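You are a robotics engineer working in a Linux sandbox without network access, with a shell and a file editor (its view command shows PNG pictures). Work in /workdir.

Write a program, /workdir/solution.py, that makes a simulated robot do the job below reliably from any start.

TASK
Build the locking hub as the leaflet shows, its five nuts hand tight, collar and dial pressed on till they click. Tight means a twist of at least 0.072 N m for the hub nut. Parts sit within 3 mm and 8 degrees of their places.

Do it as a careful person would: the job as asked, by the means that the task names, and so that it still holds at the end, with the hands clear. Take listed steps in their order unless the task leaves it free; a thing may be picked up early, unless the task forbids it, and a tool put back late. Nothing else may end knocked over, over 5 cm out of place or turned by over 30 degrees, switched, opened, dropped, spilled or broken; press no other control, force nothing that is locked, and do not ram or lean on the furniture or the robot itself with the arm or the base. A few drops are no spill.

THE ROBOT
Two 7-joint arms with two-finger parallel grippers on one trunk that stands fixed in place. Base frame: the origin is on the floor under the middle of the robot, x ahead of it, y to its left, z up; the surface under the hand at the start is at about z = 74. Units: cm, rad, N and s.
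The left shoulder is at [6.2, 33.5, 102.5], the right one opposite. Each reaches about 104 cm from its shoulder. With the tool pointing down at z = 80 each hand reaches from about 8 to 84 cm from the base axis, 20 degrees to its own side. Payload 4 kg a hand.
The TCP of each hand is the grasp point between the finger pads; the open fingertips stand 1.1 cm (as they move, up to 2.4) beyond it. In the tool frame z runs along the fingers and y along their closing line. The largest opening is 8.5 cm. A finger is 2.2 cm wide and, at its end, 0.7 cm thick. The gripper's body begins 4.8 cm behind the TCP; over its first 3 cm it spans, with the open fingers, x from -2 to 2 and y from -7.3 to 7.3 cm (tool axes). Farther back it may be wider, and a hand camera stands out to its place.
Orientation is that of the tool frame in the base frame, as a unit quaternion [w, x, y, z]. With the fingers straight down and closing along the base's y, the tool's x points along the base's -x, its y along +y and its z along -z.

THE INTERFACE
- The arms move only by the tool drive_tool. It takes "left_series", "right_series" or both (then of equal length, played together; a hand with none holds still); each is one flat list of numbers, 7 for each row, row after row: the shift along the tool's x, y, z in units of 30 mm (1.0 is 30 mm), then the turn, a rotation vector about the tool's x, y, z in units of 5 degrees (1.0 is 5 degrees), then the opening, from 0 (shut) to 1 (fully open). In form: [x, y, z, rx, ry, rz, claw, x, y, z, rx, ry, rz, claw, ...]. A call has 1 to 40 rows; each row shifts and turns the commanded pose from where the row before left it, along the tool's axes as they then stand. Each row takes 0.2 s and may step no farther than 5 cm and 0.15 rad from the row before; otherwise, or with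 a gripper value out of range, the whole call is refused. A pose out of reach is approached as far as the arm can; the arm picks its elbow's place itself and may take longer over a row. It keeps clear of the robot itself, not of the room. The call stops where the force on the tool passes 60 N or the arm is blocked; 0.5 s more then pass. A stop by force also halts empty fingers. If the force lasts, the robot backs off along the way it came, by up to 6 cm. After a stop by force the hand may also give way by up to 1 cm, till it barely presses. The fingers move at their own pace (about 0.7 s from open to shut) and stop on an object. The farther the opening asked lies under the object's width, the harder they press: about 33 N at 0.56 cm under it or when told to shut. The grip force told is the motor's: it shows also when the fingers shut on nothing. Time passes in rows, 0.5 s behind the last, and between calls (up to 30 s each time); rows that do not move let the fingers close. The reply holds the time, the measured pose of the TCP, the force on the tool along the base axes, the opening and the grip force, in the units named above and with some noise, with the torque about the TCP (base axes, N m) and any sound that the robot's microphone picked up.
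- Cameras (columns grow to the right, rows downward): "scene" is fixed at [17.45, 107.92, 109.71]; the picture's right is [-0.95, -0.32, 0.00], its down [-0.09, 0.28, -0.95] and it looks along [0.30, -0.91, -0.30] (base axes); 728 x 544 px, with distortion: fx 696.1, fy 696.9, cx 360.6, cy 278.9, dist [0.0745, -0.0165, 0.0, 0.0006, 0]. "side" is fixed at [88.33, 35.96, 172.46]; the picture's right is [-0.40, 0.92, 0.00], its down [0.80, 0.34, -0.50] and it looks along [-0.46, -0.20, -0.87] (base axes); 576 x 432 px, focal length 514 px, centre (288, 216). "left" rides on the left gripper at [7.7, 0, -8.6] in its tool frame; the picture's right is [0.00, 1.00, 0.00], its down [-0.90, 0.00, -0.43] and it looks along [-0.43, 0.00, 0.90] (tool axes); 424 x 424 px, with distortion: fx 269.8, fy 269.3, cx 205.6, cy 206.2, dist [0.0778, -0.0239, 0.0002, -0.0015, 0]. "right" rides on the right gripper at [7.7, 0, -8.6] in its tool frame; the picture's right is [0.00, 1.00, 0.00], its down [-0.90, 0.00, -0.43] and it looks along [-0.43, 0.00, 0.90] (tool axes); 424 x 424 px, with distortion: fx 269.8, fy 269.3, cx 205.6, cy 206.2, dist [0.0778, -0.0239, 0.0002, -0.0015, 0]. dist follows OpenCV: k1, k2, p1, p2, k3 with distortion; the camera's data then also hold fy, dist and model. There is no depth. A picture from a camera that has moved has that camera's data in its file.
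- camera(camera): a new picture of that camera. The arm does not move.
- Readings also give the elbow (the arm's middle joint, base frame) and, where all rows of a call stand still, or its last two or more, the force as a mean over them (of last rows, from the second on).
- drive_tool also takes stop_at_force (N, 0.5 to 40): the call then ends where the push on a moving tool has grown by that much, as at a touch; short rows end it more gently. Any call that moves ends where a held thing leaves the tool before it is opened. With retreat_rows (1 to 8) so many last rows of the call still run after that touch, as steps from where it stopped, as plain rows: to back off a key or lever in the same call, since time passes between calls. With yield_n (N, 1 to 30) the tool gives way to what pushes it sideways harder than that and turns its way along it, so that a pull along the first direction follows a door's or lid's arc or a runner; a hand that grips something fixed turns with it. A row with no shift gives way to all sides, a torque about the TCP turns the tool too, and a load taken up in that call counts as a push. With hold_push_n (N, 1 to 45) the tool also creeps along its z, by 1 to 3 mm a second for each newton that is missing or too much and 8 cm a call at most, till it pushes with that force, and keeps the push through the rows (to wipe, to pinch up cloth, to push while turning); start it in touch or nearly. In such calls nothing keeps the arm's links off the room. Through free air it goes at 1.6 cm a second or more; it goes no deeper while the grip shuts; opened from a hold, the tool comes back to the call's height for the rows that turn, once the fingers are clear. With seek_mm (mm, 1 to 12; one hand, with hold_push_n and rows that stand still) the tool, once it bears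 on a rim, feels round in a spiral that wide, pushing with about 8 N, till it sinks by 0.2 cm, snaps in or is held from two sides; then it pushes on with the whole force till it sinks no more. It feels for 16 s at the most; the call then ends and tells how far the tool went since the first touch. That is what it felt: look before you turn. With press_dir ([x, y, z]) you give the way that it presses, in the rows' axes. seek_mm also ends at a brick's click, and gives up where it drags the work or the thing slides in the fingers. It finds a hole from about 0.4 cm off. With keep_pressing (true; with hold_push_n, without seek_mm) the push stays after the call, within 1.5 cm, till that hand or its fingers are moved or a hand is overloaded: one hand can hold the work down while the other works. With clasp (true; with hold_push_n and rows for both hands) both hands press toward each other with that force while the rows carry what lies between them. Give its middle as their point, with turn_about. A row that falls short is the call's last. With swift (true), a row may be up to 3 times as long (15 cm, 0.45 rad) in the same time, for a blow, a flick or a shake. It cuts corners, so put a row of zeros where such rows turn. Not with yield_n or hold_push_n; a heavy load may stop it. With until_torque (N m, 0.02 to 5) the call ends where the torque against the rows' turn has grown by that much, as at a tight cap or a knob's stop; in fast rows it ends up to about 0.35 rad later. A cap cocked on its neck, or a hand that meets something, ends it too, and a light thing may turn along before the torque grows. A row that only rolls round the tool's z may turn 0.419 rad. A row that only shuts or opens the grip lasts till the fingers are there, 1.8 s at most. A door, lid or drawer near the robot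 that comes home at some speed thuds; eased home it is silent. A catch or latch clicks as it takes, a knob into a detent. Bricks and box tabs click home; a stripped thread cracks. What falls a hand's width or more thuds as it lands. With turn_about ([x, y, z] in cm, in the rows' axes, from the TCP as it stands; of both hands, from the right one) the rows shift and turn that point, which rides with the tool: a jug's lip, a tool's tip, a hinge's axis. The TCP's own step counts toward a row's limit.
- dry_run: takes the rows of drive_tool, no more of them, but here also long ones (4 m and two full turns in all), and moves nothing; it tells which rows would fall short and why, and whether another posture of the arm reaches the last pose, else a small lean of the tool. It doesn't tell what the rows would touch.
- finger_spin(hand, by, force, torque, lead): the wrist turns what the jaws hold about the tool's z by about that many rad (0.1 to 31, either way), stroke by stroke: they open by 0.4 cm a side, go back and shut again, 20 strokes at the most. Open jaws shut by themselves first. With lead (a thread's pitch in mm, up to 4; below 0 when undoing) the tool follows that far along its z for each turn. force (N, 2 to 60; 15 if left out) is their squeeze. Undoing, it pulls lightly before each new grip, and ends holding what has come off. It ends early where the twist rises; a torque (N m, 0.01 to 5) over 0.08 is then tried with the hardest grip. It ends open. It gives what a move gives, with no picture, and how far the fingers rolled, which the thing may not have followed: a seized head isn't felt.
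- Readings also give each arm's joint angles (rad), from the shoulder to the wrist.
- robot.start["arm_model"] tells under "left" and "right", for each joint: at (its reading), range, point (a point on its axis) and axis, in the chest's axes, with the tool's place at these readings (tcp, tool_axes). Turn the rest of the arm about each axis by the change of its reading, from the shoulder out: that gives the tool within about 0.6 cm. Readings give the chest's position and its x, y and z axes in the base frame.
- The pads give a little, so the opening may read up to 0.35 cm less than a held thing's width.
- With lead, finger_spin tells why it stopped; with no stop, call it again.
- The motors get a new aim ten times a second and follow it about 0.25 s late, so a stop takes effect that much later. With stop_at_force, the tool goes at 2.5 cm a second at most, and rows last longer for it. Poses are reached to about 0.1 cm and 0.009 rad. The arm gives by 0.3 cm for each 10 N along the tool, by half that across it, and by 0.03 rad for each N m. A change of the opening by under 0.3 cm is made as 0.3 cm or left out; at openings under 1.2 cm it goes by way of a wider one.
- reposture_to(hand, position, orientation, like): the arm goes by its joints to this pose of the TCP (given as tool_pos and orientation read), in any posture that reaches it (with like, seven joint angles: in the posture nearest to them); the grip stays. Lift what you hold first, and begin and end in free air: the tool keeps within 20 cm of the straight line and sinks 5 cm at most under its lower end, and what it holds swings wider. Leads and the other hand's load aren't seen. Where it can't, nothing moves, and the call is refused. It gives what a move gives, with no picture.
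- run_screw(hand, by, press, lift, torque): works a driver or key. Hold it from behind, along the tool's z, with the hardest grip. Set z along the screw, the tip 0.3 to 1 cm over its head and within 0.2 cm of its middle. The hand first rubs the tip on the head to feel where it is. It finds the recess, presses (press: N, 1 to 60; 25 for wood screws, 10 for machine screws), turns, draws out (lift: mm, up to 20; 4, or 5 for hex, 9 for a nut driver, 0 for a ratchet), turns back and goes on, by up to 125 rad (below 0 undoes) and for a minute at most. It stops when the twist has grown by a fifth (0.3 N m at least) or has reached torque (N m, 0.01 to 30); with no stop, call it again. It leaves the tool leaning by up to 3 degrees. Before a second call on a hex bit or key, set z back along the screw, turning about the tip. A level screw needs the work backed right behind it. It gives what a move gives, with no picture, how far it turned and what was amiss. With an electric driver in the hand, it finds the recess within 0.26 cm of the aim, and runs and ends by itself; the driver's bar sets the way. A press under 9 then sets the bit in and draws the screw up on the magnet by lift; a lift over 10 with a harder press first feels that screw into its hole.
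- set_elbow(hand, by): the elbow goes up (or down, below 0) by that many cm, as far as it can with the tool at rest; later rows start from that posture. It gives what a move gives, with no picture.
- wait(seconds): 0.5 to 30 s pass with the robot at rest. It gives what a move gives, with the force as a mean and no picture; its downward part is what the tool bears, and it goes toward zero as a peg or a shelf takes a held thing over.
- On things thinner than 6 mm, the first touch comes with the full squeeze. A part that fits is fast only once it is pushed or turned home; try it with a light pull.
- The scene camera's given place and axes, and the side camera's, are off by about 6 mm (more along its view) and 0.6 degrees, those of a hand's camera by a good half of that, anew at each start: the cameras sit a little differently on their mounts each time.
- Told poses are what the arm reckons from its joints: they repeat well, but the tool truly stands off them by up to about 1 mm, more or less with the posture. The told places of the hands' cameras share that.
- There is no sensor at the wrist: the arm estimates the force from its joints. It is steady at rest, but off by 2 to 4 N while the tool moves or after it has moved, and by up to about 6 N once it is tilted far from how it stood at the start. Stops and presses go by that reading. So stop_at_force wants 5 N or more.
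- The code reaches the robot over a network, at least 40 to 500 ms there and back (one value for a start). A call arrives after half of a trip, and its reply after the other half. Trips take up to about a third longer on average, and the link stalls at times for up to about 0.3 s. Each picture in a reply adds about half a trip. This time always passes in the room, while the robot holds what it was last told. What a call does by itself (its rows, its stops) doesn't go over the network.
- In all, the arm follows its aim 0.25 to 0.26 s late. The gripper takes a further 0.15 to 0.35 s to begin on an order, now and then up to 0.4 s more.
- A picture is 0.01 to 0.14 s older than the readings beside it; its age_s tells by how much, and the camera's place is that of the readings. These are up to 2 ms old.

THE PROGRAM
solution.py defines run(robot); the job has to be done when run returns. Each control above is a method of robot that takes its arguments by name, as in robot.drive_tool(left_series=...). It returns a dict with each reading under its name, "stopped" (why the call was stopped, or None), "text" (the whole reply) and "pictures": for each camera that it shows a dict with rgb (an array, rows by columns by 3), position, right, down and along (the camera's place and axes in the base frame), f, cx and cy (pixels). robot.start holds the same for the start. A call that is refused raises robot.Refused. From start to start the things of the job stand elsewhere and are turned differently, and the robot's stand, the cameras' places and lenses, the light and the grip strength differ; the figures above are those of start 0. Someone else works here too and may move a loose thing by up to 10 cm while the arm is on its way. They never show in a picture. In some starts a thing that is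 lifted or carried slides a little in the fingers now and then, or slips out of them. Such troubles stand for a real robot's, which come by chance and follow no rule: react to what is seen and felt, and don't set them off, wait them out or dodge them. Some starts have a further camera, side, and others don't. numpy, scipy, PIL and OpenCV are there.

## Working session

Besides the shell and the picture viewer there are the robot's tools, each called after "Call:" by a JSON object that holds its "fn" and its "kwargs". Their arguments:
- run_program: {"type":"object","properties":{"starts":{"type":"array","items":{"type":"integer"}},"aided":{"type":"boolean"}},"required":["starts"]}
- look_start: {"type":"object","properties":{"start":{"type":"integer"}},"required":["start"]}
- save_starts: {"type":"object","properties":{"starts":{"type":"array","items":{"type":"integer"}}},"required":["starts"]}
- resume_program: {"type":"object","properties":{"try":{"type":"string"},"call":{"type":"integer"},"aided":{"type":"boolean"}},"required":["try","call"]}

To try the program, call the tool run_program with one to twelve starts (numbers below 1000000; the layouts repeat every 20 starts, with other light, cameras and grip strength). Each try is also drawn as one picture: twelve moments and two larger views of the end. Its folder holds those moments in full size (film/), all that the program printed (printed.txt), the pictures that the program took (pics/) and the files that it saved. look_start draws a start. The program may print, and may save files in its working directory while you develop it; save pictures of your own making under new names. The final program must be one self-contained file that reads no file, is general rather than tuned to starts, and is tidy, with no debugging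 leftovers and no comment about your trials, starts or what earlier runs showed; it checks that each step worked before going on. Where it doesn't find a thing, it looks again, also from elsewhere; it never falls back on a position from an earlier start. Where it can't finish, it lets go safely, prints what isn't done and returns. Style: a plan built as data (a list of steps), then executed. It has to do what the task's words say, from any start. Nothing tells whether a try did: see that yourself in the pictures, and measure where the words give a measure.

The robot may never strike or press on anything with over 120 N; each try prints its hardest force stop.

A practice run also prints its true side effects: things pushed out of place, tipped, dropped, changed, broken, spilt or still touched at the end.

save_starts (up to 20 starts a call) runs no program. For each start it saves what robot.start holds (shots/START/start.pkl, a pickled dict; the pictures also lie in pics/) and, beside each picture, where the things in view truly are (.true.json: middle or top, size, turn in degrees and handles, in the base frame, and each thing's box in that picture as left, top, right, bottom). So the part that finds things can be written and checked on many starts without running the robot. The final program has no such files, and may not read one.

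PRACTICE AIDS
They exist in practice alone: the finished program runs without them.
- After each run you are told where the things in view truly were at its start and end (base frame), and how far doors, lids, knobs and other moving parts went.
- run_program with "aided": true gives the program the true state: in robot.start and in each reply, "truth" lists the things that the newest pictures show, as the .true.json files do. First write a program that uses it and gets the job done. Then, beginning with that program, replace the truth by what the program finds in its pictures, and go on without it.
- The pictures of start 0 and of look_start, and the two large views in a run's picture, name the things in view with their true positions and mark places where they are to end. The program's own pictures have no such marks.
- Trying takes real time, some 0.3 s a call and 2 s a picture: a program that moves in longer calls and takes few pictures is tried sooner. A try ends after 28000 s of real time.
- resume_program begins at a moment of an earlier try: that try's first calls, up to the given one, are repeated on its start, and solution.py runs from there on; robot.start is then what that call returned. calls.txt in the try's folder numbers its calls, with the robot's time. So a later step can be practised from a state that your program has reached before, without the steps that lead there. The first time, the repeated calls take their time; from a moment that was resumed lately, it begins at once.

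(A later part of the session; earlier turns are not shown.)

```bash
cd /workdir; for r in 021_start97 021_start101; do awk '/CHAOS flip hub nut/{p=1} p' runs/$r/motion.txt | grep -E "landing|stop_at_force': 7|search hub|grasp " | head -16 | sed -E 's/ +/ /g; s/ q \[[^]]*\]//; s/err \[[^]]*\]//; s/the force on.*//' | cut -c1-170; done
```

```text
# [188] grasp right [ 37.942 -23.14 76.732 -0.249 0.018 -1.641] 6.094 True 1.6
# [188] landing [ 41.961 -31.067 75.801 1.299 -0.059 -1.617] [ 41.976 -29.647 75.21 -1.588 0.059 0.165]
c652 t1462.0 r pose [ 41.99 -31.02 76.75 1.285 -0.064 -1.619]  gap 1.48 F [-2.6, 0.3, 2.3] 50.3 {'stop_at_force': 7} | stopped in row 6 (right hand): 
# [192] search hub nut [ 42. -29. 75.199] 2.88 found [ 41.48 -30.932 74.693] tilt 178 0.752 true ([41.4, -30.9, 74.6], 180)
# [192] grasp right [ 41.48 -30.932 76.492 -0. 0. -1.468] 5.881 True 1.6
# [192] landing [ 41.824 -32.231 75.801 1.295 -0.113 -1.658] [ 41.924 -31.114 75.473 -1.853 0.229 -0.465]
c675 t1521.7 r pose [ 41.83 -32.18 76.81 1.29 -0.111 -1.658]  gap 1.59 F [-3.9, 0.0, 2.4] 49.6 {'stop_at_force': 7} | stopped in row 6 (right hand): 
# [196] search hub nut [ 42. -30.5 75.285] 2.88 found [ 40.754 -29.787 74.984] tilt 13 0.419 true ([40.7, -29.8, 74.7], 98)
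# [196] grasp right [ 40.754 -29.787 76.778 -0. 0. -0.833] 0.775 True 1.6
# [196] landing [ 40.536 -30.233 76.59 -0.149 0.013 -1.654] [ 40.437 -30.464 74.148 0.056 0.097 0.641]
c698 t1579.1 r pose [ 40.5 -30.25 76.76 -0.147 0.015 -1.657]  gap 1.32 F [-1.6, -1.1, 0.2] 49.6 {'stop_at_force': 7} | stopped in row 9 (right hand): 
# [200] search hub nut [ 40.5 -30.5 74.791] 2.88 found [ 40.488 -30.75 74.764] tilt 104 0.659 true ([40.5, -30.7, 74.7], 98)
# [200] grasp right [ 40.977 -30.791 76.699 0.021 0.249 -3.225] 1.669 True 1.6
# [200] landing [ 39.282 -32.04 75.801 1.008 -0.821 -2.254] [ 40.395 -30.635 74.63 -0.21 0.164 2.457]
c720 t1627.3 r pose [ 39.3 -31.9 76.75 1.003 -0.811 -2.251]  gap 1.59 F [-3.0, 0.1, 1.1] 49.9 {'stop_at_force': 7} | stopped in row 7 (right hand): 
# [204] search hub nut [ 40.5 -30.5 75.254] 2.88 found [ 40.507 -30.503 74.644] tilt 180 0.0 true ([36.8, -33.7, 74.7], 98)
# [156] grasp right [37.311 -5.719 76.733 -0.184 -0.17 -0.825] 6.094 True 1.6
# [156] landing [31.709 -7.085 75.801 1.296 0.096 -1.497] [31.548 -5.645 75.169 -1.586 -0.118 0.585]
c564 t1186.2 r pose [31.63 -7.06 76.79 1.289 0.1 -1.493]  gap 1.28 F [2.7, 1.6, -0.5] 41.9 {'stop_at_force': 7} | stopped in row 6 (right hand): 
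# [160] search hub nut [31.5 -5. 75.156] 2.88 found [30.533 -6.811 74.855] tilt 13 0.394 true ([30.6, -6.9, 74.7], 98)
# [170] search hub nut [30.566 -6.601 74.002] 2.3 found [30.597 -6.943 74.65 ] tilt 0 0.406 true ([30.6, -6.9, 74.7], 98)
# [174] search hub nut [47.509 10.98 79. ] 13.0 found [46.564 7.965 84.876] tilt 75 0.354 true ([49.1, 1.3, 74.6], 0)
# [178] search hub nut [46.563 7.962 84.876] 2.0 found [46.532 8.351 84.269] tilt 101 0.354 true ([49.1, 1.3, 74.6], 0)
# [182] search hub nut [ 55.162 -12.627 74. ] 11.0 found [65.668 -9.818 77.656] tilt 93 0.277 true ([57.6, 5.3, 74.6], 0)
# [186] search hub nut [65.666 -9.817 77.657] 2.0 found [67.022 -9.598 80.834] tilt 97 0.332 true ([57.6, 5.3, 74.6], 0)
# [190] search hub nut [ 43.778 -25.174 73.996] 6.57 found [ 42.865 -27.441 75.62 ] tilt 104 0.032 true ([30.6, -6.9, 74.7], 98)
# [191] grasp right [30.681 -6.885 76.803 -0. 0. -1.076] 0.0 False 1.3
# [202] search hub nut [29.956 5.634 73.997] 2.3 found [30.42 5.649 74.65 ] tilt 0 0.707 true ([30.4, 5.7, 74.6], 0)
# [206] search hub nut [30.552 -6.82 74. ] 2.3 found [30.527 -6.879 74.95 ] tilt 14 0.403 true ([30.6, -6.9, 74.7], 98)
# [210] search hub nut [47.509 10.98 79. ] 13.0 found [46.537 7.643 84.237] tilt 105 0.412 true ([49.1, 1.3, 74.6], 0)
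# [214] search hub nut [46.538 7.646 84.238] 2.0 found [46.023 8.033 85.067] tilt 106 0.333 true ([49.1, 1.3, 74.6], 0)
# [218] search hub nut [ 55.07 -12.531 74. ] 11.0 found [ 65.207 -12.333 77.398] tilt 94 0.246 true ([57.6, 5.3, 74.6], 0)
```

```bash
cd /workdir && wc -l src/* && cat src/00_head.py src/10_geometry.py src/20_models.py
```

```text
   19 src/00_head.py
  195 src/10_geometry.py
  157 src/20_models.py
  182 src/30_vision.py
  141 src/35_search.py
  160 src/36_lost.py
  123 src/40_hand.py
  169 src/45_bench.py
  440 src/50_job.py
 1586 total
import contextlib
import copy
import functools
import itertools
import math
from dataclasses import dataclass

import cv2
import numpy as np
from scipy.ndimage import maximum_filter1d
from scipy.spatial.transform import Rotation

TABLE = 74.0        # cm
HIGH = 108.0        # cm, above everything on the table
PLAY = 1.3          # cm that the fingers open beyond a part's width to take it
NUT_TORQUE = 0.2    # N m
ATTEMPTS = 5


# ----------------------------------------------------------------------------- geometry

def turn(vector):
    return Rotation.from_rotvec(vector).as_matrix()


def turn_z(angle):
    return turn([0.0, 0.0, angle])


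def wrap(angle, period=2 * math.pi):
    return (angle + period / 2) % period - period / 2


def polar(radius, angle):
    return np.stack([radius * np.cos(angle), radius * np.sin(angle)], -1)


def length(vector):
    return float(np.linalg.norm(vector))


def make_pose(xy, z=TABLE, yaw=0.0):
    """A pose is x, y, z of a thing's foot, its leans about x and y, and its yaw."""
    return np.array([xy[0], xy[1], z, 0.0, 0.0, yaw])


def axes_of(pose):
    return turn([pose[3], pose[4], 0.0]) @ turn_z(pose[5])


def to_world(pose, points):
    return np.asarray(points) @ axes_of(pose).T + pose[:3]


def to_local(pose, points):
    return (np.asarray(points) - pose[:3]) @ axes_of(pose)


def pose_from(position, axes):
    x, y, z = axes[:, 2]
    lean = polar(math.atan2(math.hypot(x, y), z), math.atan2(x, -y))
    flat = turn([*lean, 0.0]).T @ axes
    return np.r_[position, lean, math.atan2(flat[1, 0], flat[0, 0])]


def compose(pose, inner):
    """The pose of something whose pose within `pose` is `inner`."""
    whole = pose_from(to_world(pose, inner[:3]), axes_of(pose) @ axes_of(inner))
    whole[5] = pose[5] + inner[5] + wrap(whole[5] - pose[5] - inner[5])
    return whole


def invert(pose):
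    inverse = pose_from(to_local(pose, np.zeros(3)), axes_of(pose).T)
    inverse[5] = wrap(inverse[5] + pose[5]) - pose[5]
    return inverse


def raised(pose, height):
    return pose + [0, 0, height, 0, 0, 0]


def lean_of(pose):
    return length(pose[3:5])


def spun(pose, angle):
    return pose + [0, 0, 0, 0, 0, angle]


def leaning(pose, angle):
    """Turned about its own y axis."""
    return compose(pose, np.array([0.0, 0.0, 0.0, 0.0, angle, 0.0]))


def square(half_side, step):
    line = np.arange(-round(half_side / step), round(half_side / step) + 1) * step
    return np.stack(np.meshgrid(line, line, indexing="ij"), -1)


def with_z(xy, z):
    xy = np.asarray(xy, float)
    return np.concatenate([xy, np.broadcast_to(z, xy.shape[:-1])[..., None]], -1)


class Solid:
    def distance(self, points):
        """About how far points lie outside it."""
        return np.maximum(self.margin(points[:, :2]), np.maximum(points[:, 2] - self.z1, self.z0 - points[:, 2]))

    def showing(self, edges):
        twin = copy.copy(self)
        twin.edges = edges
        return twin


class Tube(Solid):
    """An upright cylinder, with a bore if one is given. `edges` names the ones that show well:
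    t top rim, i top of the bore, b bottom rim, j bottom of the bore, s sides."""

    def __init__(self, radius, z0, z1, bore=0.0, at=(0.0, 0.0), edges="tibs"):
        self.radius, self.z0, self.z1, self.bore = radius, z0, z1, bore
        self.at, self.edges = np.array(at, float), edges

    def moved(self, xy, z):
        return Tube(self.radius, self.z0 + z, self.z1 + z, self.bore, self.at + xy, self.edges)

    def outline(self, eye, spacing):
        """Points on the edges and the edges' directions there."""
        rims = {"t": (self.radius, self.z1), "b": (self.radius, self.z0),
                "i": (self.bore, self.z1), "j": (self.bore, self.z0)}
        for key, (radius, z) in rims.items():
            if key in self.edges and radius > 0:
                angle = np.linspace(0, 2 * math.pi, max(12, int(2 * math.pi * radius / spacing)), False)
                yield with_z(self.at + polar(radius, angle), z), with_z(polar(1.0, angle + math.pi / 2), 0.0)
        away = eye[:2] - self.at
        if "s" in self.edges and length(away) > 1.5 * self.radius:
            z = np.arange(self.z0 + spacing, self.z1 - spacing / 2, 2 * spacing)
            for side in (-1, 1):
                angle = math.atan2(away[1], away[0]) + side * math.acos(self.radius / length(away))
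                foot = np.tile(self.at + polar(self.radius, angle), (len(z), 1))
                yield with_z(foot, z), np.tile([0.0, 0.0, 1.0], (len(z), 1))

    def hides(self, points, eye, skin=0.012):
        ray = eye - points
        rise = np.where(np.abs(ray[:, 2]) < 1e-6, 1e-6, ray[:, 2])
        low, high = (np.clip((z - points[:, 2]) / rise, 0, 1) for z in (self.z0 + skin, self.z1 - skin))
        enter, leave = np.where(rise > 0, (low, high), (high, low))
        start, flat = points[:, :2] - self.at, ray[:, :2]
        nearest = np.clip(-(start * flat).sum(1) / ((flat * flat).sum(1) + 1e-9), enter, leave)
        near, first, last = (np.hypot(*(start + t[:, None] * flat).T) for t in (nearest, enter, leave))
        return (leave > enter) & (near < self.radius - skin) & (np.maximum(first, last) > self.bore + skin)

    def hull(self):
        rim = self.at + polar(self.radius, np.linspace(0, 2 * math.pi, 24, False))
        return np.r_[with_z(rim, self.z0), with_z(rim, self.z1)]

    def margin(self, xy):
        radius = np.hypot(xy[..., 0] - self.at[0], xy[..., 1] - self.at[1])
        return np.maximum(radius - self.radius, self.bore - radius) if self.bore else radius - self.radius


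class Block(Solid):
    """An upright prism over a convex polygon whose corners run anticlockwise."""

    def __init__(self, corners, z0, z1, edges="tbs"):
        self.corners, self.z0, self.z1, self.edges = np.array(corners, float), z0, z1, edges
        self.sides = np.roll(self.corners, -1, 0) - self.corners
        self.normals = self.sides[:, ::-1] * [1, -1] / np.hypot(*self.sides.T)[:, None]
        self.offsets = (self.normals * self.corners).sum(1)

    def moved(self, xy, z):
        """Its turn at the new place is not known, so its edges no longer count."""
        return Block(self.corners + xy, self.z0 + z, self.z1 + z, "")

    def outline(self, eye, spacing):
        for corner, side in zip(self.corners, self.sides):
            count = max(2, int(length(side) / spacing))
            along = corner + side * ((np.arange(count) + 0.5) / count)[:, None]
            for key, z in (("t", self.z1), ("b", self.z0)):
                if key in self.edges:
                    yield with_z(along, z), with_z(np.tile(side / length(side), (count, 1)), 0.0)
            if "s" in self.edges:
                z = np.arange(self.z0 + spacing, self.z1 - spacing / 2, 2 * spacing)
                yield with_z(np.tile(corner, (len(z), 1)), z), np.tile([0.0, 0.0, 1.0], (len(z), 1))

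    def hides(self, points, eye, skin=0.012):
        normals = np.r_[with_z(self.normals, 0.0), [[0, 0, 1], [0, 0, -1]]]
        room = np.r_[self.offsets, self.z1, -self.z0] - skin - points @ normals.T
        rate = (eye - points) @ normals.T
        cross = room / np.where(np.abs(rate) < 1e-9, 1e-9, rate)
        enter = np.where(rate < 0, cross, 0).max(1)
        leave = np.where(rate >= 0, cross, 1).min(1)
        return leave > np.maximum(enter, 0)

    def hull(self):
        return np.r_[with_z(self.corners, self.z0), with_z(self.corners, self.z1)]

    def margin(self, xy):
        return (xy @ self.normals.T - self.offsets).max(-1)


def edges_seen(solids, eye, spacing):
    """Points on the edges that the solids do not hide from the eye, and the edges' directions there."""
    pieces = [piece for solid in solids for piece in solid.outline(eye, spacing)]
    points, along = (np.concatenate(column) for column in zip(*pieces))
    seen = ~np.any([solid.hides(points, eye) for solid in solids], 0)
    return points[seen], along[seen]


def rectangle(half_x, half_y):
    return [(half_x, half_y), (-half_x, half_y), (-half_x, -half_y), (half_x, -half_y)]


# ----------------------------------------------------------------------------- the hand's shape

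FULL_GAP, WRIST, FOREARM, UPPER_ARM = 8.5, 30.95, 31.4, 42.1
TOOL_IN_HAND = np.diag([-1.0, 1.0, -1.0])
CAMERA_PLACE = np.array([7.7, 0.0, -8.6])
CAMERA_AXES = turn([0.0, -0.4455, 0.0]) @ turn_z(math.pi / 2)


def fingertip(gap):
    """How far the fingertips stand beyond the TCP at this opening."""
    return math.sqrt(5.715 ** 2 - (gap / 2 - 0.49) ** 2) - 3.26


def hand_boxes(gap):
    """The fingers, their links and the gripper's body, as x, y and z ranges in tool axes."""
    tip, inner = fingertip(gap), gap / 2
    boxes = [((-3.0, 3.0), (-3.8, 3.8), (-7.8, -6.0))]
    for x, y0, y1, z0, z1 in ((1.1, inner, inner + 0.75, tip - 3.8, tip),
                              (0.8, inner + 0.7, inner + 1.5, tip - 3.8, tip - 0.9),
                              (1.4, inner + 0.4, inner + 3.0, tip - 6.0, tip - 3.6),
                              (2.0, max(inner - 1.0, 0.0), inner + 3.2, -7.8, tip - 4.2)):
        boxes += [((-x, x), (y0, y1), (z0, z1)), ((-x, x), (-y1, -y0), (z0, z1))]
    return boxes


@functools.cache
def hand_surface(gap):
    """Points on the lower and side faces of the hand, the wrist and the camera, in the hand's frame."""
    knuckles = [((-1.6, 1.6), (-y, y), (-9.0, fingertip(gap) - back))
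                for y, back in ((5.0 + gap / 4, 5.4), (6.0 + gap / 6, 6.4), (6.7 + gap / 12, 7.4))]
    behind = [((-5.2, 5.2), (-4.6, 4.6), (-34.0, -12.0)), ((3.0, 11.0), (-2.6, 2.6), (-13.0, -6.8))]
    points = []
    for box in hand_boxes(gap) + knuckles + behind:
        xs, ys, zs = (np.linspace(a, b, min(int((b - a) / step), 16) + 2) for (a, b), step in zip(box, (0.5, 0.5, 1.5)))
        points += [*itertools.product(xs, ys, zs[-1:]), *itertools.product(xs[[0, -1]], ys, zs[:-1])]
    return np.array(points) @ TOOL_IN_HAND


# ----------------------------------------------------------------------------- the things (cm)

FIFTH = 2 * math.pi / 5
STUDS = polar(4.42, FIFTH * np.arange(5))
FLANGE, SHAFT_TOP, STUD_TOP = 5.2, 9.1, 11.08
PITCH = 1.25  # mm

HUB = ([Block(rectangle(8.53, 8.53), 0.0, 0.8, "t"), Tube(7.84, 0.8, 2.24, edges="t"),
        Tube(5.42, 2.24, FLANGE, edges="t"), Tube(1.4, FLANGE, SHAFT_TOP - 0.15, edges="s"),
        Tube(1.24, SHAFT_TOP - 0.15, SHAFT_TOP, edges="t")]
       + [Tube(0.37, FLANGE, STUD_TOP - 0.15, at=at, edges="bs") for at in STUDS]
       + [Tube(0.27, STUD_TOP - 0.15, STUD_TOP, at=at, edges="t") for at in STUDS]
       + [Tube(0.46, 2.24, 4.4, at=-at * 7.02 / 4.42, edges="t") for at in STUDS]
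       + [Tube(0.79, 0.8, 0.93, at=at, edges="t") for at in rectangle(7.23, 7.23)])


RACK_TOP = 3.0
SPACER_POSTS, WASHER_POST = [(-5.0, -3.2), (0.0, -3.2), (5.0, -3.2), (-6.2, 3.0), (-1.8, 3.0)], (4.4, 2.8)
RACK = ([Block(rectangle(8.45, 5.95), 0.0, 1.6, "tb"), Tube(2.0, 1.6, RACK_TOP, at=WASHER_POST, edges=""),
         Tube(1.25, RACK_TOP, 3.55, at=WASHER_POST, edges="t")]
        + [Tube(0.65, 1.6, RACK_TOP, at=at, edges="") for at in SPACER_POSTS]
        + [Tube(0.32, RACK_TOP, 3.6, at=at, edges="t") for at in SPACER_POSTS])


def leaflet_stand(half_width):
    """Steps that enclose the board, which leans back from its bottom edge on the y axis."""
    return [Block(np.array([(22.0, 1), (x, 1), (x, -1), (22.0, -1)]) * [1, half_width], 0.0, 1.9 * (x + 1.5), "")
            for x in np.arange(0.0, 16.0, 1.5)]


def stud_holes(z):
    return [Tube(0.44, z, z, at=at, edges="t") for at in STUDS]


@dataclass(frozen=True, eq=False)
class Part:
    name: str
    solids: list
    colours: tuple
    face: tuple             # inner radius, outer radius and height of the ring that it shows from above
    period: float           # the turn after which it looks the same; 0 if it is round
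    width: float            # between the pads
    grip: tuple             # x and y of its axis and its yaw in the hand's frame; fingertips' height over its foot
    heights: tuple          # of its foot over the table: where it meets its mate, is let go, and is seated
    pressed: tuple = None   # the fingers' gap and the height over its foot at which they press it home

    def hull(self):
        return np.concatenate([solid.hull() for solid in self.solids])

    def wire(self):
        """Its solids with the edges that show from any side; the gear's teeth leave no clean rim."""
        return self.solids if self is GEAR else [solid.showing("tibjs") if solid.z1 > solid.z0 else solid for solid in self.solids]

    def filling(self):
        """Points all through it."""
        plane = square(self.radius, self.radius / 12).reshape(-1, 2)
        grid = np.concatenate([with_z(plane, z) for z in np.linspace(0, self.height, 9)])
        return grid[np.min([solid.distance(grid) for solid in self.solids], 0) <= 1e-6]

    @property
    def height(self):
        return self.hull[:, 2].max()

    @property
    def radius(self):
        return self.hull[:, 0].max()

    @property
    def reversible(self):
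        return self not in (GEAR, COVER, NUT, DIAL)

    def middle(self, pose):
        return to_world(pose, [0.0, 0.0, self.filling[:, 2].mean()])

    def tilt(self, pose):
        return min(lean_of(pose), math.pi - lean_of(pose)) if self.reversible else lean_of(pose)


WASHER = Part("thrust washer", [Tube(2.6, 0.0, 0.4, 1.47, edges="tib")],
              ("copper",), (1.5, 2.6, 0.4), 0.0, 5.2, (0.55, 0.0, 0.0, -0.2), (SHAFT_TOP, FLANGE + 1.7, FLANGE))
GEAR = Part("drive gear", [Tube(2.8, 0.0, 1.0, 1.47, edges="j"), Tube(1.945, 1.0, 2.4, 1.47, edges="tib")],
            ("grey",), (1.5, 2.7, 1.2), 0.0, 3.9, (0.55, 0.0, 0.0, 1.2), (SHAFT_TOP, FLANGE + 0.55, FLANGE + 0.4))
RING = Part("clutch ring", [Tube(3.2, 0.0, 1.4, 2.06, edges="tibj")],
            ("brass", "wood"), (2.1, 3.2, 1.4), 0.0, 6.4, (0.55, 0.0, 0.0, 0.3), (FLANGE + 2.8, FLANGE + 1.55, FLANGE + 1.4))
COLLAR = Part("retaining collar", [Tube(1.9, 0.0, 0.8, 1.48, edges="tibj")],
              ("grey",), (1.5, 1.9, 0.6), 0.0, 3.8, (0.0, 0.0, 0.0, 0.2), (SHAFT_TOP, FLANGE + 3.05, FLANGE + 2.8), (3.1, 0.8))
BODY = Part("hub body", [Tube(5.4, 0.0, 3.4, 3.4, edges="tib")] + stud_holes(3.4),
            ("grey",), (3.4, 5.4, 3.4), FIFTH, 2.18, (0.0, 4.31, math.pi / 2, 1.6), (STUD_TOP, FLANGE + 1.4, FLANGE))
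COVER = Part("hub cover", [Tube(5.38, 0.0, 1.2, 2.22, edges="tibj")] + stud_holes(1.2),
             ("grey",), (2.2, 5.4, 1.2), FIFTH, 3.45, (0.0, 3.655, math.pi / 2, 0.2), (STUD_TOP, FLANGE + 3.85, FLANGE + 3.4))
SPACER = Part("stud spacer", [Tube(0.84, 0.0, 0.5, 0.465, edges="tib")],
              ("brass", "wood"), (0.0, 0.85, 0.4), 0.0, 1.68, (0.0, 0.0, 0.0, -0.15), (STUD_TOP, FLANGE + 4.95, FLANGE + 4.6))
NUT = Part("hub nut", [Tube(0.8, 0.0, 0.2, 0.39, edges="bj"), Tube(0.39, 1.3, 1.3, edges="t"),
                       Block(polar(0.75, np.arange(6) * math.pi / 3), 0.2, 1.3, "ts")],
           ("grey",), (0.0, 0.75, 0.8), math.pi / 3, 1.3, (0.0, 0.0, 0.0, 0.35), (STUD_TOP, STUD_TOP, FLANGE + 5.1))
DIAL = Part("hub dial", [Tube(2.15, 0.0, 0.6, edges=""), Tube(2.57, 0.6, 1.0, edges="t"),
                     Block(rectangle(2.06, 0.45), 1.0, 3.05, "ts")],
            ("red",), (0.0, 2.55, 1.0), math.pi, 0.9, (0.0, 0.0, 0.0, 1.15), (FLANGE + 4.6, FLANGE + 4.15, FLANGE + 4.0), (1.8, 1.0))
STOCK = {BODY: 1, COVER: 1, RING: 1, DIAL: 1, COLLAR: 1, GEAR: 1, WASHER: 1, NUT: 5, SPACER: 5}


@dataclass(eq=False)
class Thing:
    solids: list
    pose: np.ndarray
    part: Part = None
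    trust: float = 1.0
    post: tuple = None

    def room(self, points):
        """How far each of its solids lies from the nearest of these points; far ones are left out."""
        local = to_local(self.pose, points)
        local = local[local[:, 2] < max(solid.z1 for solid in self.solids) + 1.5]
        return [solid.distance(local).min() for solid in self.solids] if len(local) else []
```

```bash
cd /workdir && cat src/40_hand.py src/45_bench.py
```

```text
# ----------------------------------------------------------------------------- moving a hand

class Trouble(Exception):
    """A step did not work out; the message tells what was seen or felt."""


class Hand:
    """An arm. Its poses are the TCP's, with the fingers down; at yaw 0 the camera is on the robot's side.
    `part` is what it holds, `held` that part's pose in the hand's frame and `width` the gap at which it was taken."""

    def __init__(self, robot, name, sounds):
        self.robot, self.name, self.sounds = robot, name, sounds
        self.side = 1 if name == "left" else -1
        self.shoulder = np.array([6.2, 33.5 * self.side, 102.5])
        self.mount, self.hub = np.zeros(6), None
        self.part = self.held = self.width = None
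        self.opening = FULL_GAP
        self.note(robot.start)

    def note(self, reply):
        w, x, y, z = reply[self.name + "_orientation"]
        axes = Rotation.from_quat([x, y, z, w]).as_matrix() @ TOOL_IN_HAND
        self.pose = pose_from(reply[self.name + "_tool_pos"], axes)
        rolled = self.easy_yaw(self.pose) - self.side * reply[self.name + "_joint angles"][6]
        self.pose[5] = rolled + wrap(self.pose[5] - rolled)
        self.gap = reply[self.name + "_finger_gap"]
        self.sounds.append(reply.get("heard", ""))
        self.reply = reply

    def easy_yaw(self, place, roll=0.0):
        """The yaw at a place at which the wrist is `roll` from the middle of its range, towards yaw 0."""
        away = place[:2] - self.shoulder[:2]
        return math.atan2(away[1], away[0]) + self.side * (math.pi - roll)

    def reaches(self, pose):
        """Whether the arm takes this pose with its elbow up and its wrist neither bent back nor too far in."""
        x, y, z = wrist = to_world(pose, [0.0, 0.0, WRIST]) - self.shoulder
        stretch = length(wrist)
        if not 25.0 < stretch < 72.0 or abs(pose[5] - self.easy_yaw(pose)) > 2.35:
            return False
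        dip = math.acos((stretch ** 2 + FOREARM ** 2 - UPPER_ARM ** 2) / (2 * stretch * FOREARM)) - math.asin(z / stretch)
        ahead, aside, up = -axes_of(pose)[:, 2] @ turn_z(math.atan2(y, x)) @ turn([0.0, dip, 0.0])
        return lean_of(pose) < 0.2 or (ahead > -0.35 and up < 0.6 * abs(aside) - 0.25)

    def outline(self):
        """Points on the hand and on what it holds."""
        other = to_world(self.held, self.part.hull) if self.part else hand_surface(round(self.opening, 1))
        return np.r_[hand_surface(round(self.gap, 1)), other]

    def rows_between(self, start, target, step):
        change = target - start
        count = max(1, math.ceil(max(length(change[:3]) / step, (length(change[3:5]) + abs(change[5])) / 0.14)))
        poses = np.linspace(start, target, count + 1)
        for one, other in zip(poses, poses[1:]):
            axes, next_axes = axes_of(one) @ TOOL_IN_HAND, axes_of(other) @ TOOL_IN_HAND
            spin = Rotation.from_matrix(axes.T @ next_axes).as_rotvec(degrees=True)
            yield [*((other - one)[:3] @ axes / 3), *(spin / 5), self.opening / FULL_GAP]

    def drive(self, rows, **options):
        """Plays rows; returns why they were stopped, if they were."""
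        for first in range(0, len(rows), 40):
            series = [float(value) for row in rows[first:first + 40] for value in row]
            self.note(self.robot.drive_tool(**{self.name + "_series": series}, **options))
            log(self, options)  #DEV
            if self.reply["stopped"] or "out of reach" in self.reply["text"]:
                break
        return self.reply["stopped"] or ""

    def move(self, *targets, step=1.0, touch=None):
        """Goes through the poses in straight lines, `step` cm a row. With `touch` (N) it stops where
        it meets something, and tells whether it did."""
        poses = [self.pose, *targets]
        rows = [row for one, other in zip(poses, poses[1:]) for row in self.rows_between(one, other, step)]
        self.goal = targets[-1]  #DEV
        stopped = self.drive(rows, **({"stop_at_force": touch} if touch else {}))
        if self.part and abs(self.gap - self.width) > 0.4:
            raise Trouble(f"the {self.part.name} has left the fingers")
        if "left the tool" in stopped and not self.part and len(targets) == 1:
            return self.move(*targets, step=step, touch=touch)
        if stopped and not (touch and "force" in stopped):
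            raise Trouble(f"the {self.name} hand was {stopped}")
        if "out of reach" in self.reply["text"] and length((self.pose - targets[-1])[:3]) > 1.0:
            raise Trouble(f"the {self.name} hand fell short")
        return bool(stopped)

    def rise(self, z):
        """Goes straight up to this height, or as far as the arm can."""
        if self.pose[2] < z - 1.0:
            self.drive(list(self.rows_between(self.pose, raised(self.pose, z - self.pose[2]), 2.0)))

    def straighten(self):
        """If the elbow or the wrist has strayed, the arm goes high up and takes its usual posture again."""
        joints = self.reply[self.name + "_joint angles"]
        if joints[1] < 0 or abs(joints[2]) > 0.6 or abs(joints[4]) > 1.0 or joints[5] < 0.1 or lean_of(self.pose) > 0.6:
            self.rise(HIGH)
            azimuth = self.easy_yaw(self.pose, math.pi)
            place = self.shoulder[:2] + polar(45.0, azimuth)
            x, y, z, w = Rotation.from_matrix(turn_z(self.easy_yaw(place, 1.6)) @ TOOL_IN_HAND).as_quat().tolist()
            with contextlib.suppress(self.robot.Refused):
                self.note(self.robot.reposture_to(hand=self.name, position=[*place.tolist(), HIGH], orientation=[w, x, y, z],
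                                                  like=[-self.side * azimuth, 0.35, 0.0, 1.3, 0.0, 1.5, 1.6]))
            log(self, "reposture")  #DEV

    def stand(self, rows=1, **options):
        return self.drive([[0.0] * 6 + [self.opening / FULL_GAP]] * rows, **options)

    def grip(self, gap):
        self.opening = min(gap, FULL_GAP)
        self.stand()

    def spin(self, angle, torque):
        """Screws the nut between the fingers on; tells whether the twist rose to `torque`."""
        self.note(self.robot.finger_spin(hand=self.name, by=angle, force=15, torque=torque, lead=PITCH))
        self.opening = self.gap
        log(self, "spin")  #DEV
        return "torque" in (self.reply["stopped"] or "")

    def look(self):
        shot = self.robot.camera(camera=self.name)
        keep(self, shot)  #DEV
        return Picture(shot["pictures"][self.name], self.pose[:3], self.gap, self.mount)


# ----------------------------------------------------------------------------- what is on the table

class Bench:
    """The hub with what is built on it, and the other things as they were last seen."""

    def __init__(self, hub_pose):
        self.hub = Thing(list(HUB), hub_pose)
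        self.built, self.others, self.doubts, self.strays = [], [], [], []
        self.posts = {WASHER_POST: WASHER, **{post: SPACER for post in SPACER_POSTS}}
        self.leaflet = self.rack = self.bare = None

    def update(self, pictures):
        """Finds everything that is not built in yet, large things first, and the strays: patches of the
        mat that none of them explains."""
        self.bare = top_view(pictures, 0.0, ("mat",)) > 0.6
        mat = np.zeros(GRID.shape[:2], np.uint8)
        for patch in patches(self.bare)[:1]:
            cv2.fillConvexPoly(mat, cv2.convexHull(cells(patch)[:, ::-1].astype(np.int32)), 1)
        pictures = masked(pictures, [self.hub])
        self.leaflet = search_leaflet(pictures, self.hub.pose) or self.leaflet
        self.others = [self.leaflet] if self.leaflet else []
        pictures = masked(pictures, self.others)
        found = search_rack(pictures, self.posts, self.rack) or [self.rack] * bool(self.rack)
        self.rack = found[0] if found else None
        for part in STOCK:
            self.others += found
            pictures = masked(pictures, found)
            found = search_part(part, pictures, self.lacks(part), mat) if self.lacks(part) else []
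        self.others += found
        covered = (top_view(masked(pictures, found), 0.5, NOT_MAT) > 0.6) * cv2.erode(mat, np.ones((15, 15), np.uint8))
        self.strays = patches(cv2.morphologyEx(covered, cv2.MORPH_OPEN, np.ones((3, 3), np.uint8)))

    def lacks(self, part):
        """How many parts of this kind are neither built in nor known to lie about."""
        return STOCK[part] - sum(each.part is part for each in self.built + self.others)

    def loose(self, part):
        """The parts of this kind that are most to be trusted; a place where one was missed counts less."""
        def trust(thing):
            return thing.trust - 0.4 * sum(length(thing.pose[:2] - place) < 1.0 for place in self.doubts)

        things = [thing for thing in self.others if thing.part is part]
        return [thing for thing in things if trust(thing) > max(map(trust, things)) - 0.25]

    def on_mate(self, step):
        """The step's part, if it lies in its place already or, being a nut, on its way there."""
        entry, _, seat = step.part.heights
        for thing in self.others:
            off = compose(invert(compose(self.hub.pose, raised(step.site, seat))), thing.pose)
            if (thing.part is step.part and length(off[:2]) < 0.35 and lean_of(off) < 0.14
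                    and off[2] < (entry - seat + 0.3 if step.part is NUT else 0.45)
                    and (step.part is not DIAL or abs(wrap(off[5], math.pi)) < 0.1)):
                return thing
        return None

    def take(self, thing):
        self.others.remove(thing)
        self.posts.pop(thing.post, None)

    def build(self, step):
        self.built.append(step)
        self.hub.solids += [solid.moved(step.site[:2], step.part.heights[2]) for solid in step.part.solids]

    def crowding(self, points, but=None):
        """A cost that grows as these points come near any thing but one, and the least room that they leave."""
        room = np.array([each for thing in [self.hub] + self.others if thing is not but for each in thing.room(points)])
        return np.square(np.maximum(1.5 - room, 0)).sum(), room.min(initial=9.0)

    def heights(self, hub_as_block=False):
        """A top view of how high things stand, widened by a margin."""
        tops = np.full(GRID.shape[:2], TABLE, np.float32)
        hulls = [to_world(thing.pose, solid.hull()) for thing in [self.hub] + self.others for solid in thing.solids]
        if hub_as_block:
            hulls.append(to_world(self.hub.pose, with_z(HUB[0].corners, STUD_TOP)))
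        for hull in sorted(hulls, key=lambda hull: hull[:, 2].max()):
            cv2.fillConvexPoly(tops, cv2.convexHull(cells(hull)[:, ::-1].astype(np.int32)), float(hull[:, 2].max()))
        return cv2.dilate(tops, cv2.getStructuringElement(cv2.MORPH_ELLIPSE, (13, 13)))

    def landing(self, hand):
        """The pose in which the hand sets its load on a bare place nearby, as nearly upright as it can."""
        part, outline = hand.part, hand.outline()

        def fault(lean):
            pose = leaning(np.zeros(6), lean)
            held = compose(pose, hand.held)
            return part.tilt(held) + 0.4 * (to_world(held, part.hull)[:, 2].min() - to_world(pose, outline)[:, 2].min())

        lean = min(np.arange(-14, 33) * 0.05, key=fault)
        room = cv2.distanceTransform((self.bare & (self.heights() <= TABLE)).astype(np.uint8), cv2.DIST_L2, 5) * CELL
        stretch = np.linalg.norm(GRID - hand.shoulder[:2], axis=-1)
        cost = (np.linalg.norm(GRID - hand.pose[:2], axis=-1) + 20 * np.maximum(part.radius + 4.5 - room, 0)
                + 20 * np.maximum(np.abs(stretch - 46) - 12, 0) + 20 * np.maximum(-hand.side * GRID[..., 1] - 10, 0))
        for spot in GRID[::6, ::6].reshape(-1, 2)[np.argsort(cost[::6, ::6].ravel())[:300]]:
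            for yaw in sorted((hand.easy_yaw(spot, roll) for roll in (0.0, 0.8, -0.8, 1.4, -1.4)), key=lambda yaw: abs(yaw - hand.pose[5])):
                pose = leaning(make_pose((0.0, 0.0), 0.0, yaw), lean)
                pose[:2] = spot - part.middle(compose(pose, hand.held))[:2]
                pose[2] = TABLE - to_world(pose, outline)[:, 2].min()
                if hand.reaches(pose) and self.crowding(to_world(pose, outline))[1] > 1.4:
                    return pose
        raise Trouble(f"there is no room to set the {part.name} down")


@dataclass(eq=False)
class Grasp:
    """A way to take a thing. `held` is its pose in the hand if it can be built in from this grasp;
    one without it only serves to bring the thing to a place with more room and to stand it up."""
    hand: Hand
    thing: Thing
    pose: np.ndarray
    width: float
    opening: float
    cost: float
    held: np.ndarray = None

    def approach(self, room):
        """The pose from which the fingers go in, with this much room under them."""
        top = to_local(self.pose, to_world(self.thing.pose, self.thing.part.hull))[:, 2].max()
        return compose(self.pose, make_pose((0.0, 0.0), top + fingertip(self.width) + room))


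def proper_grasps(thing, hand):
    part = thing.part
    x, y, yaw, tips = part.grip
    period = part.period or 0.2
    for flip in (1, -1) if y else (1,):
        held = make_pose((x, y * flip), -fingertip(part.width) - max(tips, TABLE + 0.08 - thing.pose[2]), yaw * flip)
        middle = round((hand.easy_yaw(thing.pose) + held[5] - thing.pose[5]) / period)
        for k in range(middle - round(2.5 / period), middle + round(2.5 / period) + 1) if not lean_of(thing.pose) else ():
            pose = compose(spun(thing.pose, k * period), invert(held))
            yield Grasp(hand, thing, pose, part.width, part.width + PLAY, 0.0, held)


def makeshift_grasps(thing, hand):
    """The fingers close along the part's level diameter, on all of it or on its wall, so that leaning
    the hand stands the part up."""
    part, (x, y, z), easy = thing.part, axes_of(thing.pose)[:, 2], hand.easy_yaw(thing.pose)
    middle, hull, wall = part.middle(thing.pose), to_world(thing.pose, part.hull), part.grip[1]
    yaws = np.arange(-2.2, 2.3, 0.2) if abs(z) > 0.97 else wrap(math.atan2(y, x) - easy + np.array([0, math.pi]))
    leans = (0.0, -0.25, 0.25) if z > 0.97 else (-0.7, -0.58, -0.45, -0.25, 0.0, 0.3, 0.6, 0.9, 1.2)
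    for yaw, lean in itertools.product(easy + yaws, leans):
        frame = leaning(make_pose(middle, middle[2], yaw), lean)
        held = compose(invert(frame), thing.pose)
        left = min(part.tilt(compose(leaning(np.zeros(6), later), held)) for later in np.arange(-0.45, 1.4, 0.15))
        width = part.width if wall else round(np.ptp(to_local(frame, hull)[:, 1]), 1)
        for side, shift, depth in itertools.product({wall, -wall}, (0, -0.6, 0.6), (0.65, 0.45, 0.3, 0.12, -0.1)):
            pose = compose(frame, make_pose((shift, side), fingertip(width) - depth))
            yield Grasp(hand, thing, pose, width, width + 0.9, 3 * left + abs(lean) + 1.5 * abs(shift) + 3 * math.exp(-3 * depth))


def best_grasp(bench, things, hands, least_room):
    """The roomiest proper grasp or, failing that, the best makeshift."""
    for kind in (proper_grasps, makeshift_grasps):
        best, least = None, math.inf
        for grasp in sorted((grasp for thing in things for hand in hands for grasp in kind(thing, hand)), key=lambda g: g.cost):
            hand, pose = grasp.hand, grasp.pose
            cost = (grasp.cost + 0.15 * abs(pose[5] - hand.easy_yaw(pose, 1.6))
                    + 0.1 * max(-hand.side * pose[1], 0) + 0.004 * length(pose[:2] - hand.pose[:2]))
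            shut, open_ = (to_world(pose, hand_surface(round(gap, 1))) for gap in (grasp.width, grasp.opening))
            if cost < least and hand.reaches(pose) and shut[:, 2].min() > TABLE + 0.04:
                crowding, room = bench.crowding(open_, grasp.thing)
                if grasp.held is None:
                    room = min(room + 0.05, bench.crowding(shut, grasp.thing)[1] + 0.15, *grasp.thing.room(open_))
                if room > least_room and cost + crowding < least:
                    best, least = grasp, cost + crowding
        if best:
            return best
    raise Trouble("no hand can get at it" if things else "it is not in sight")
```

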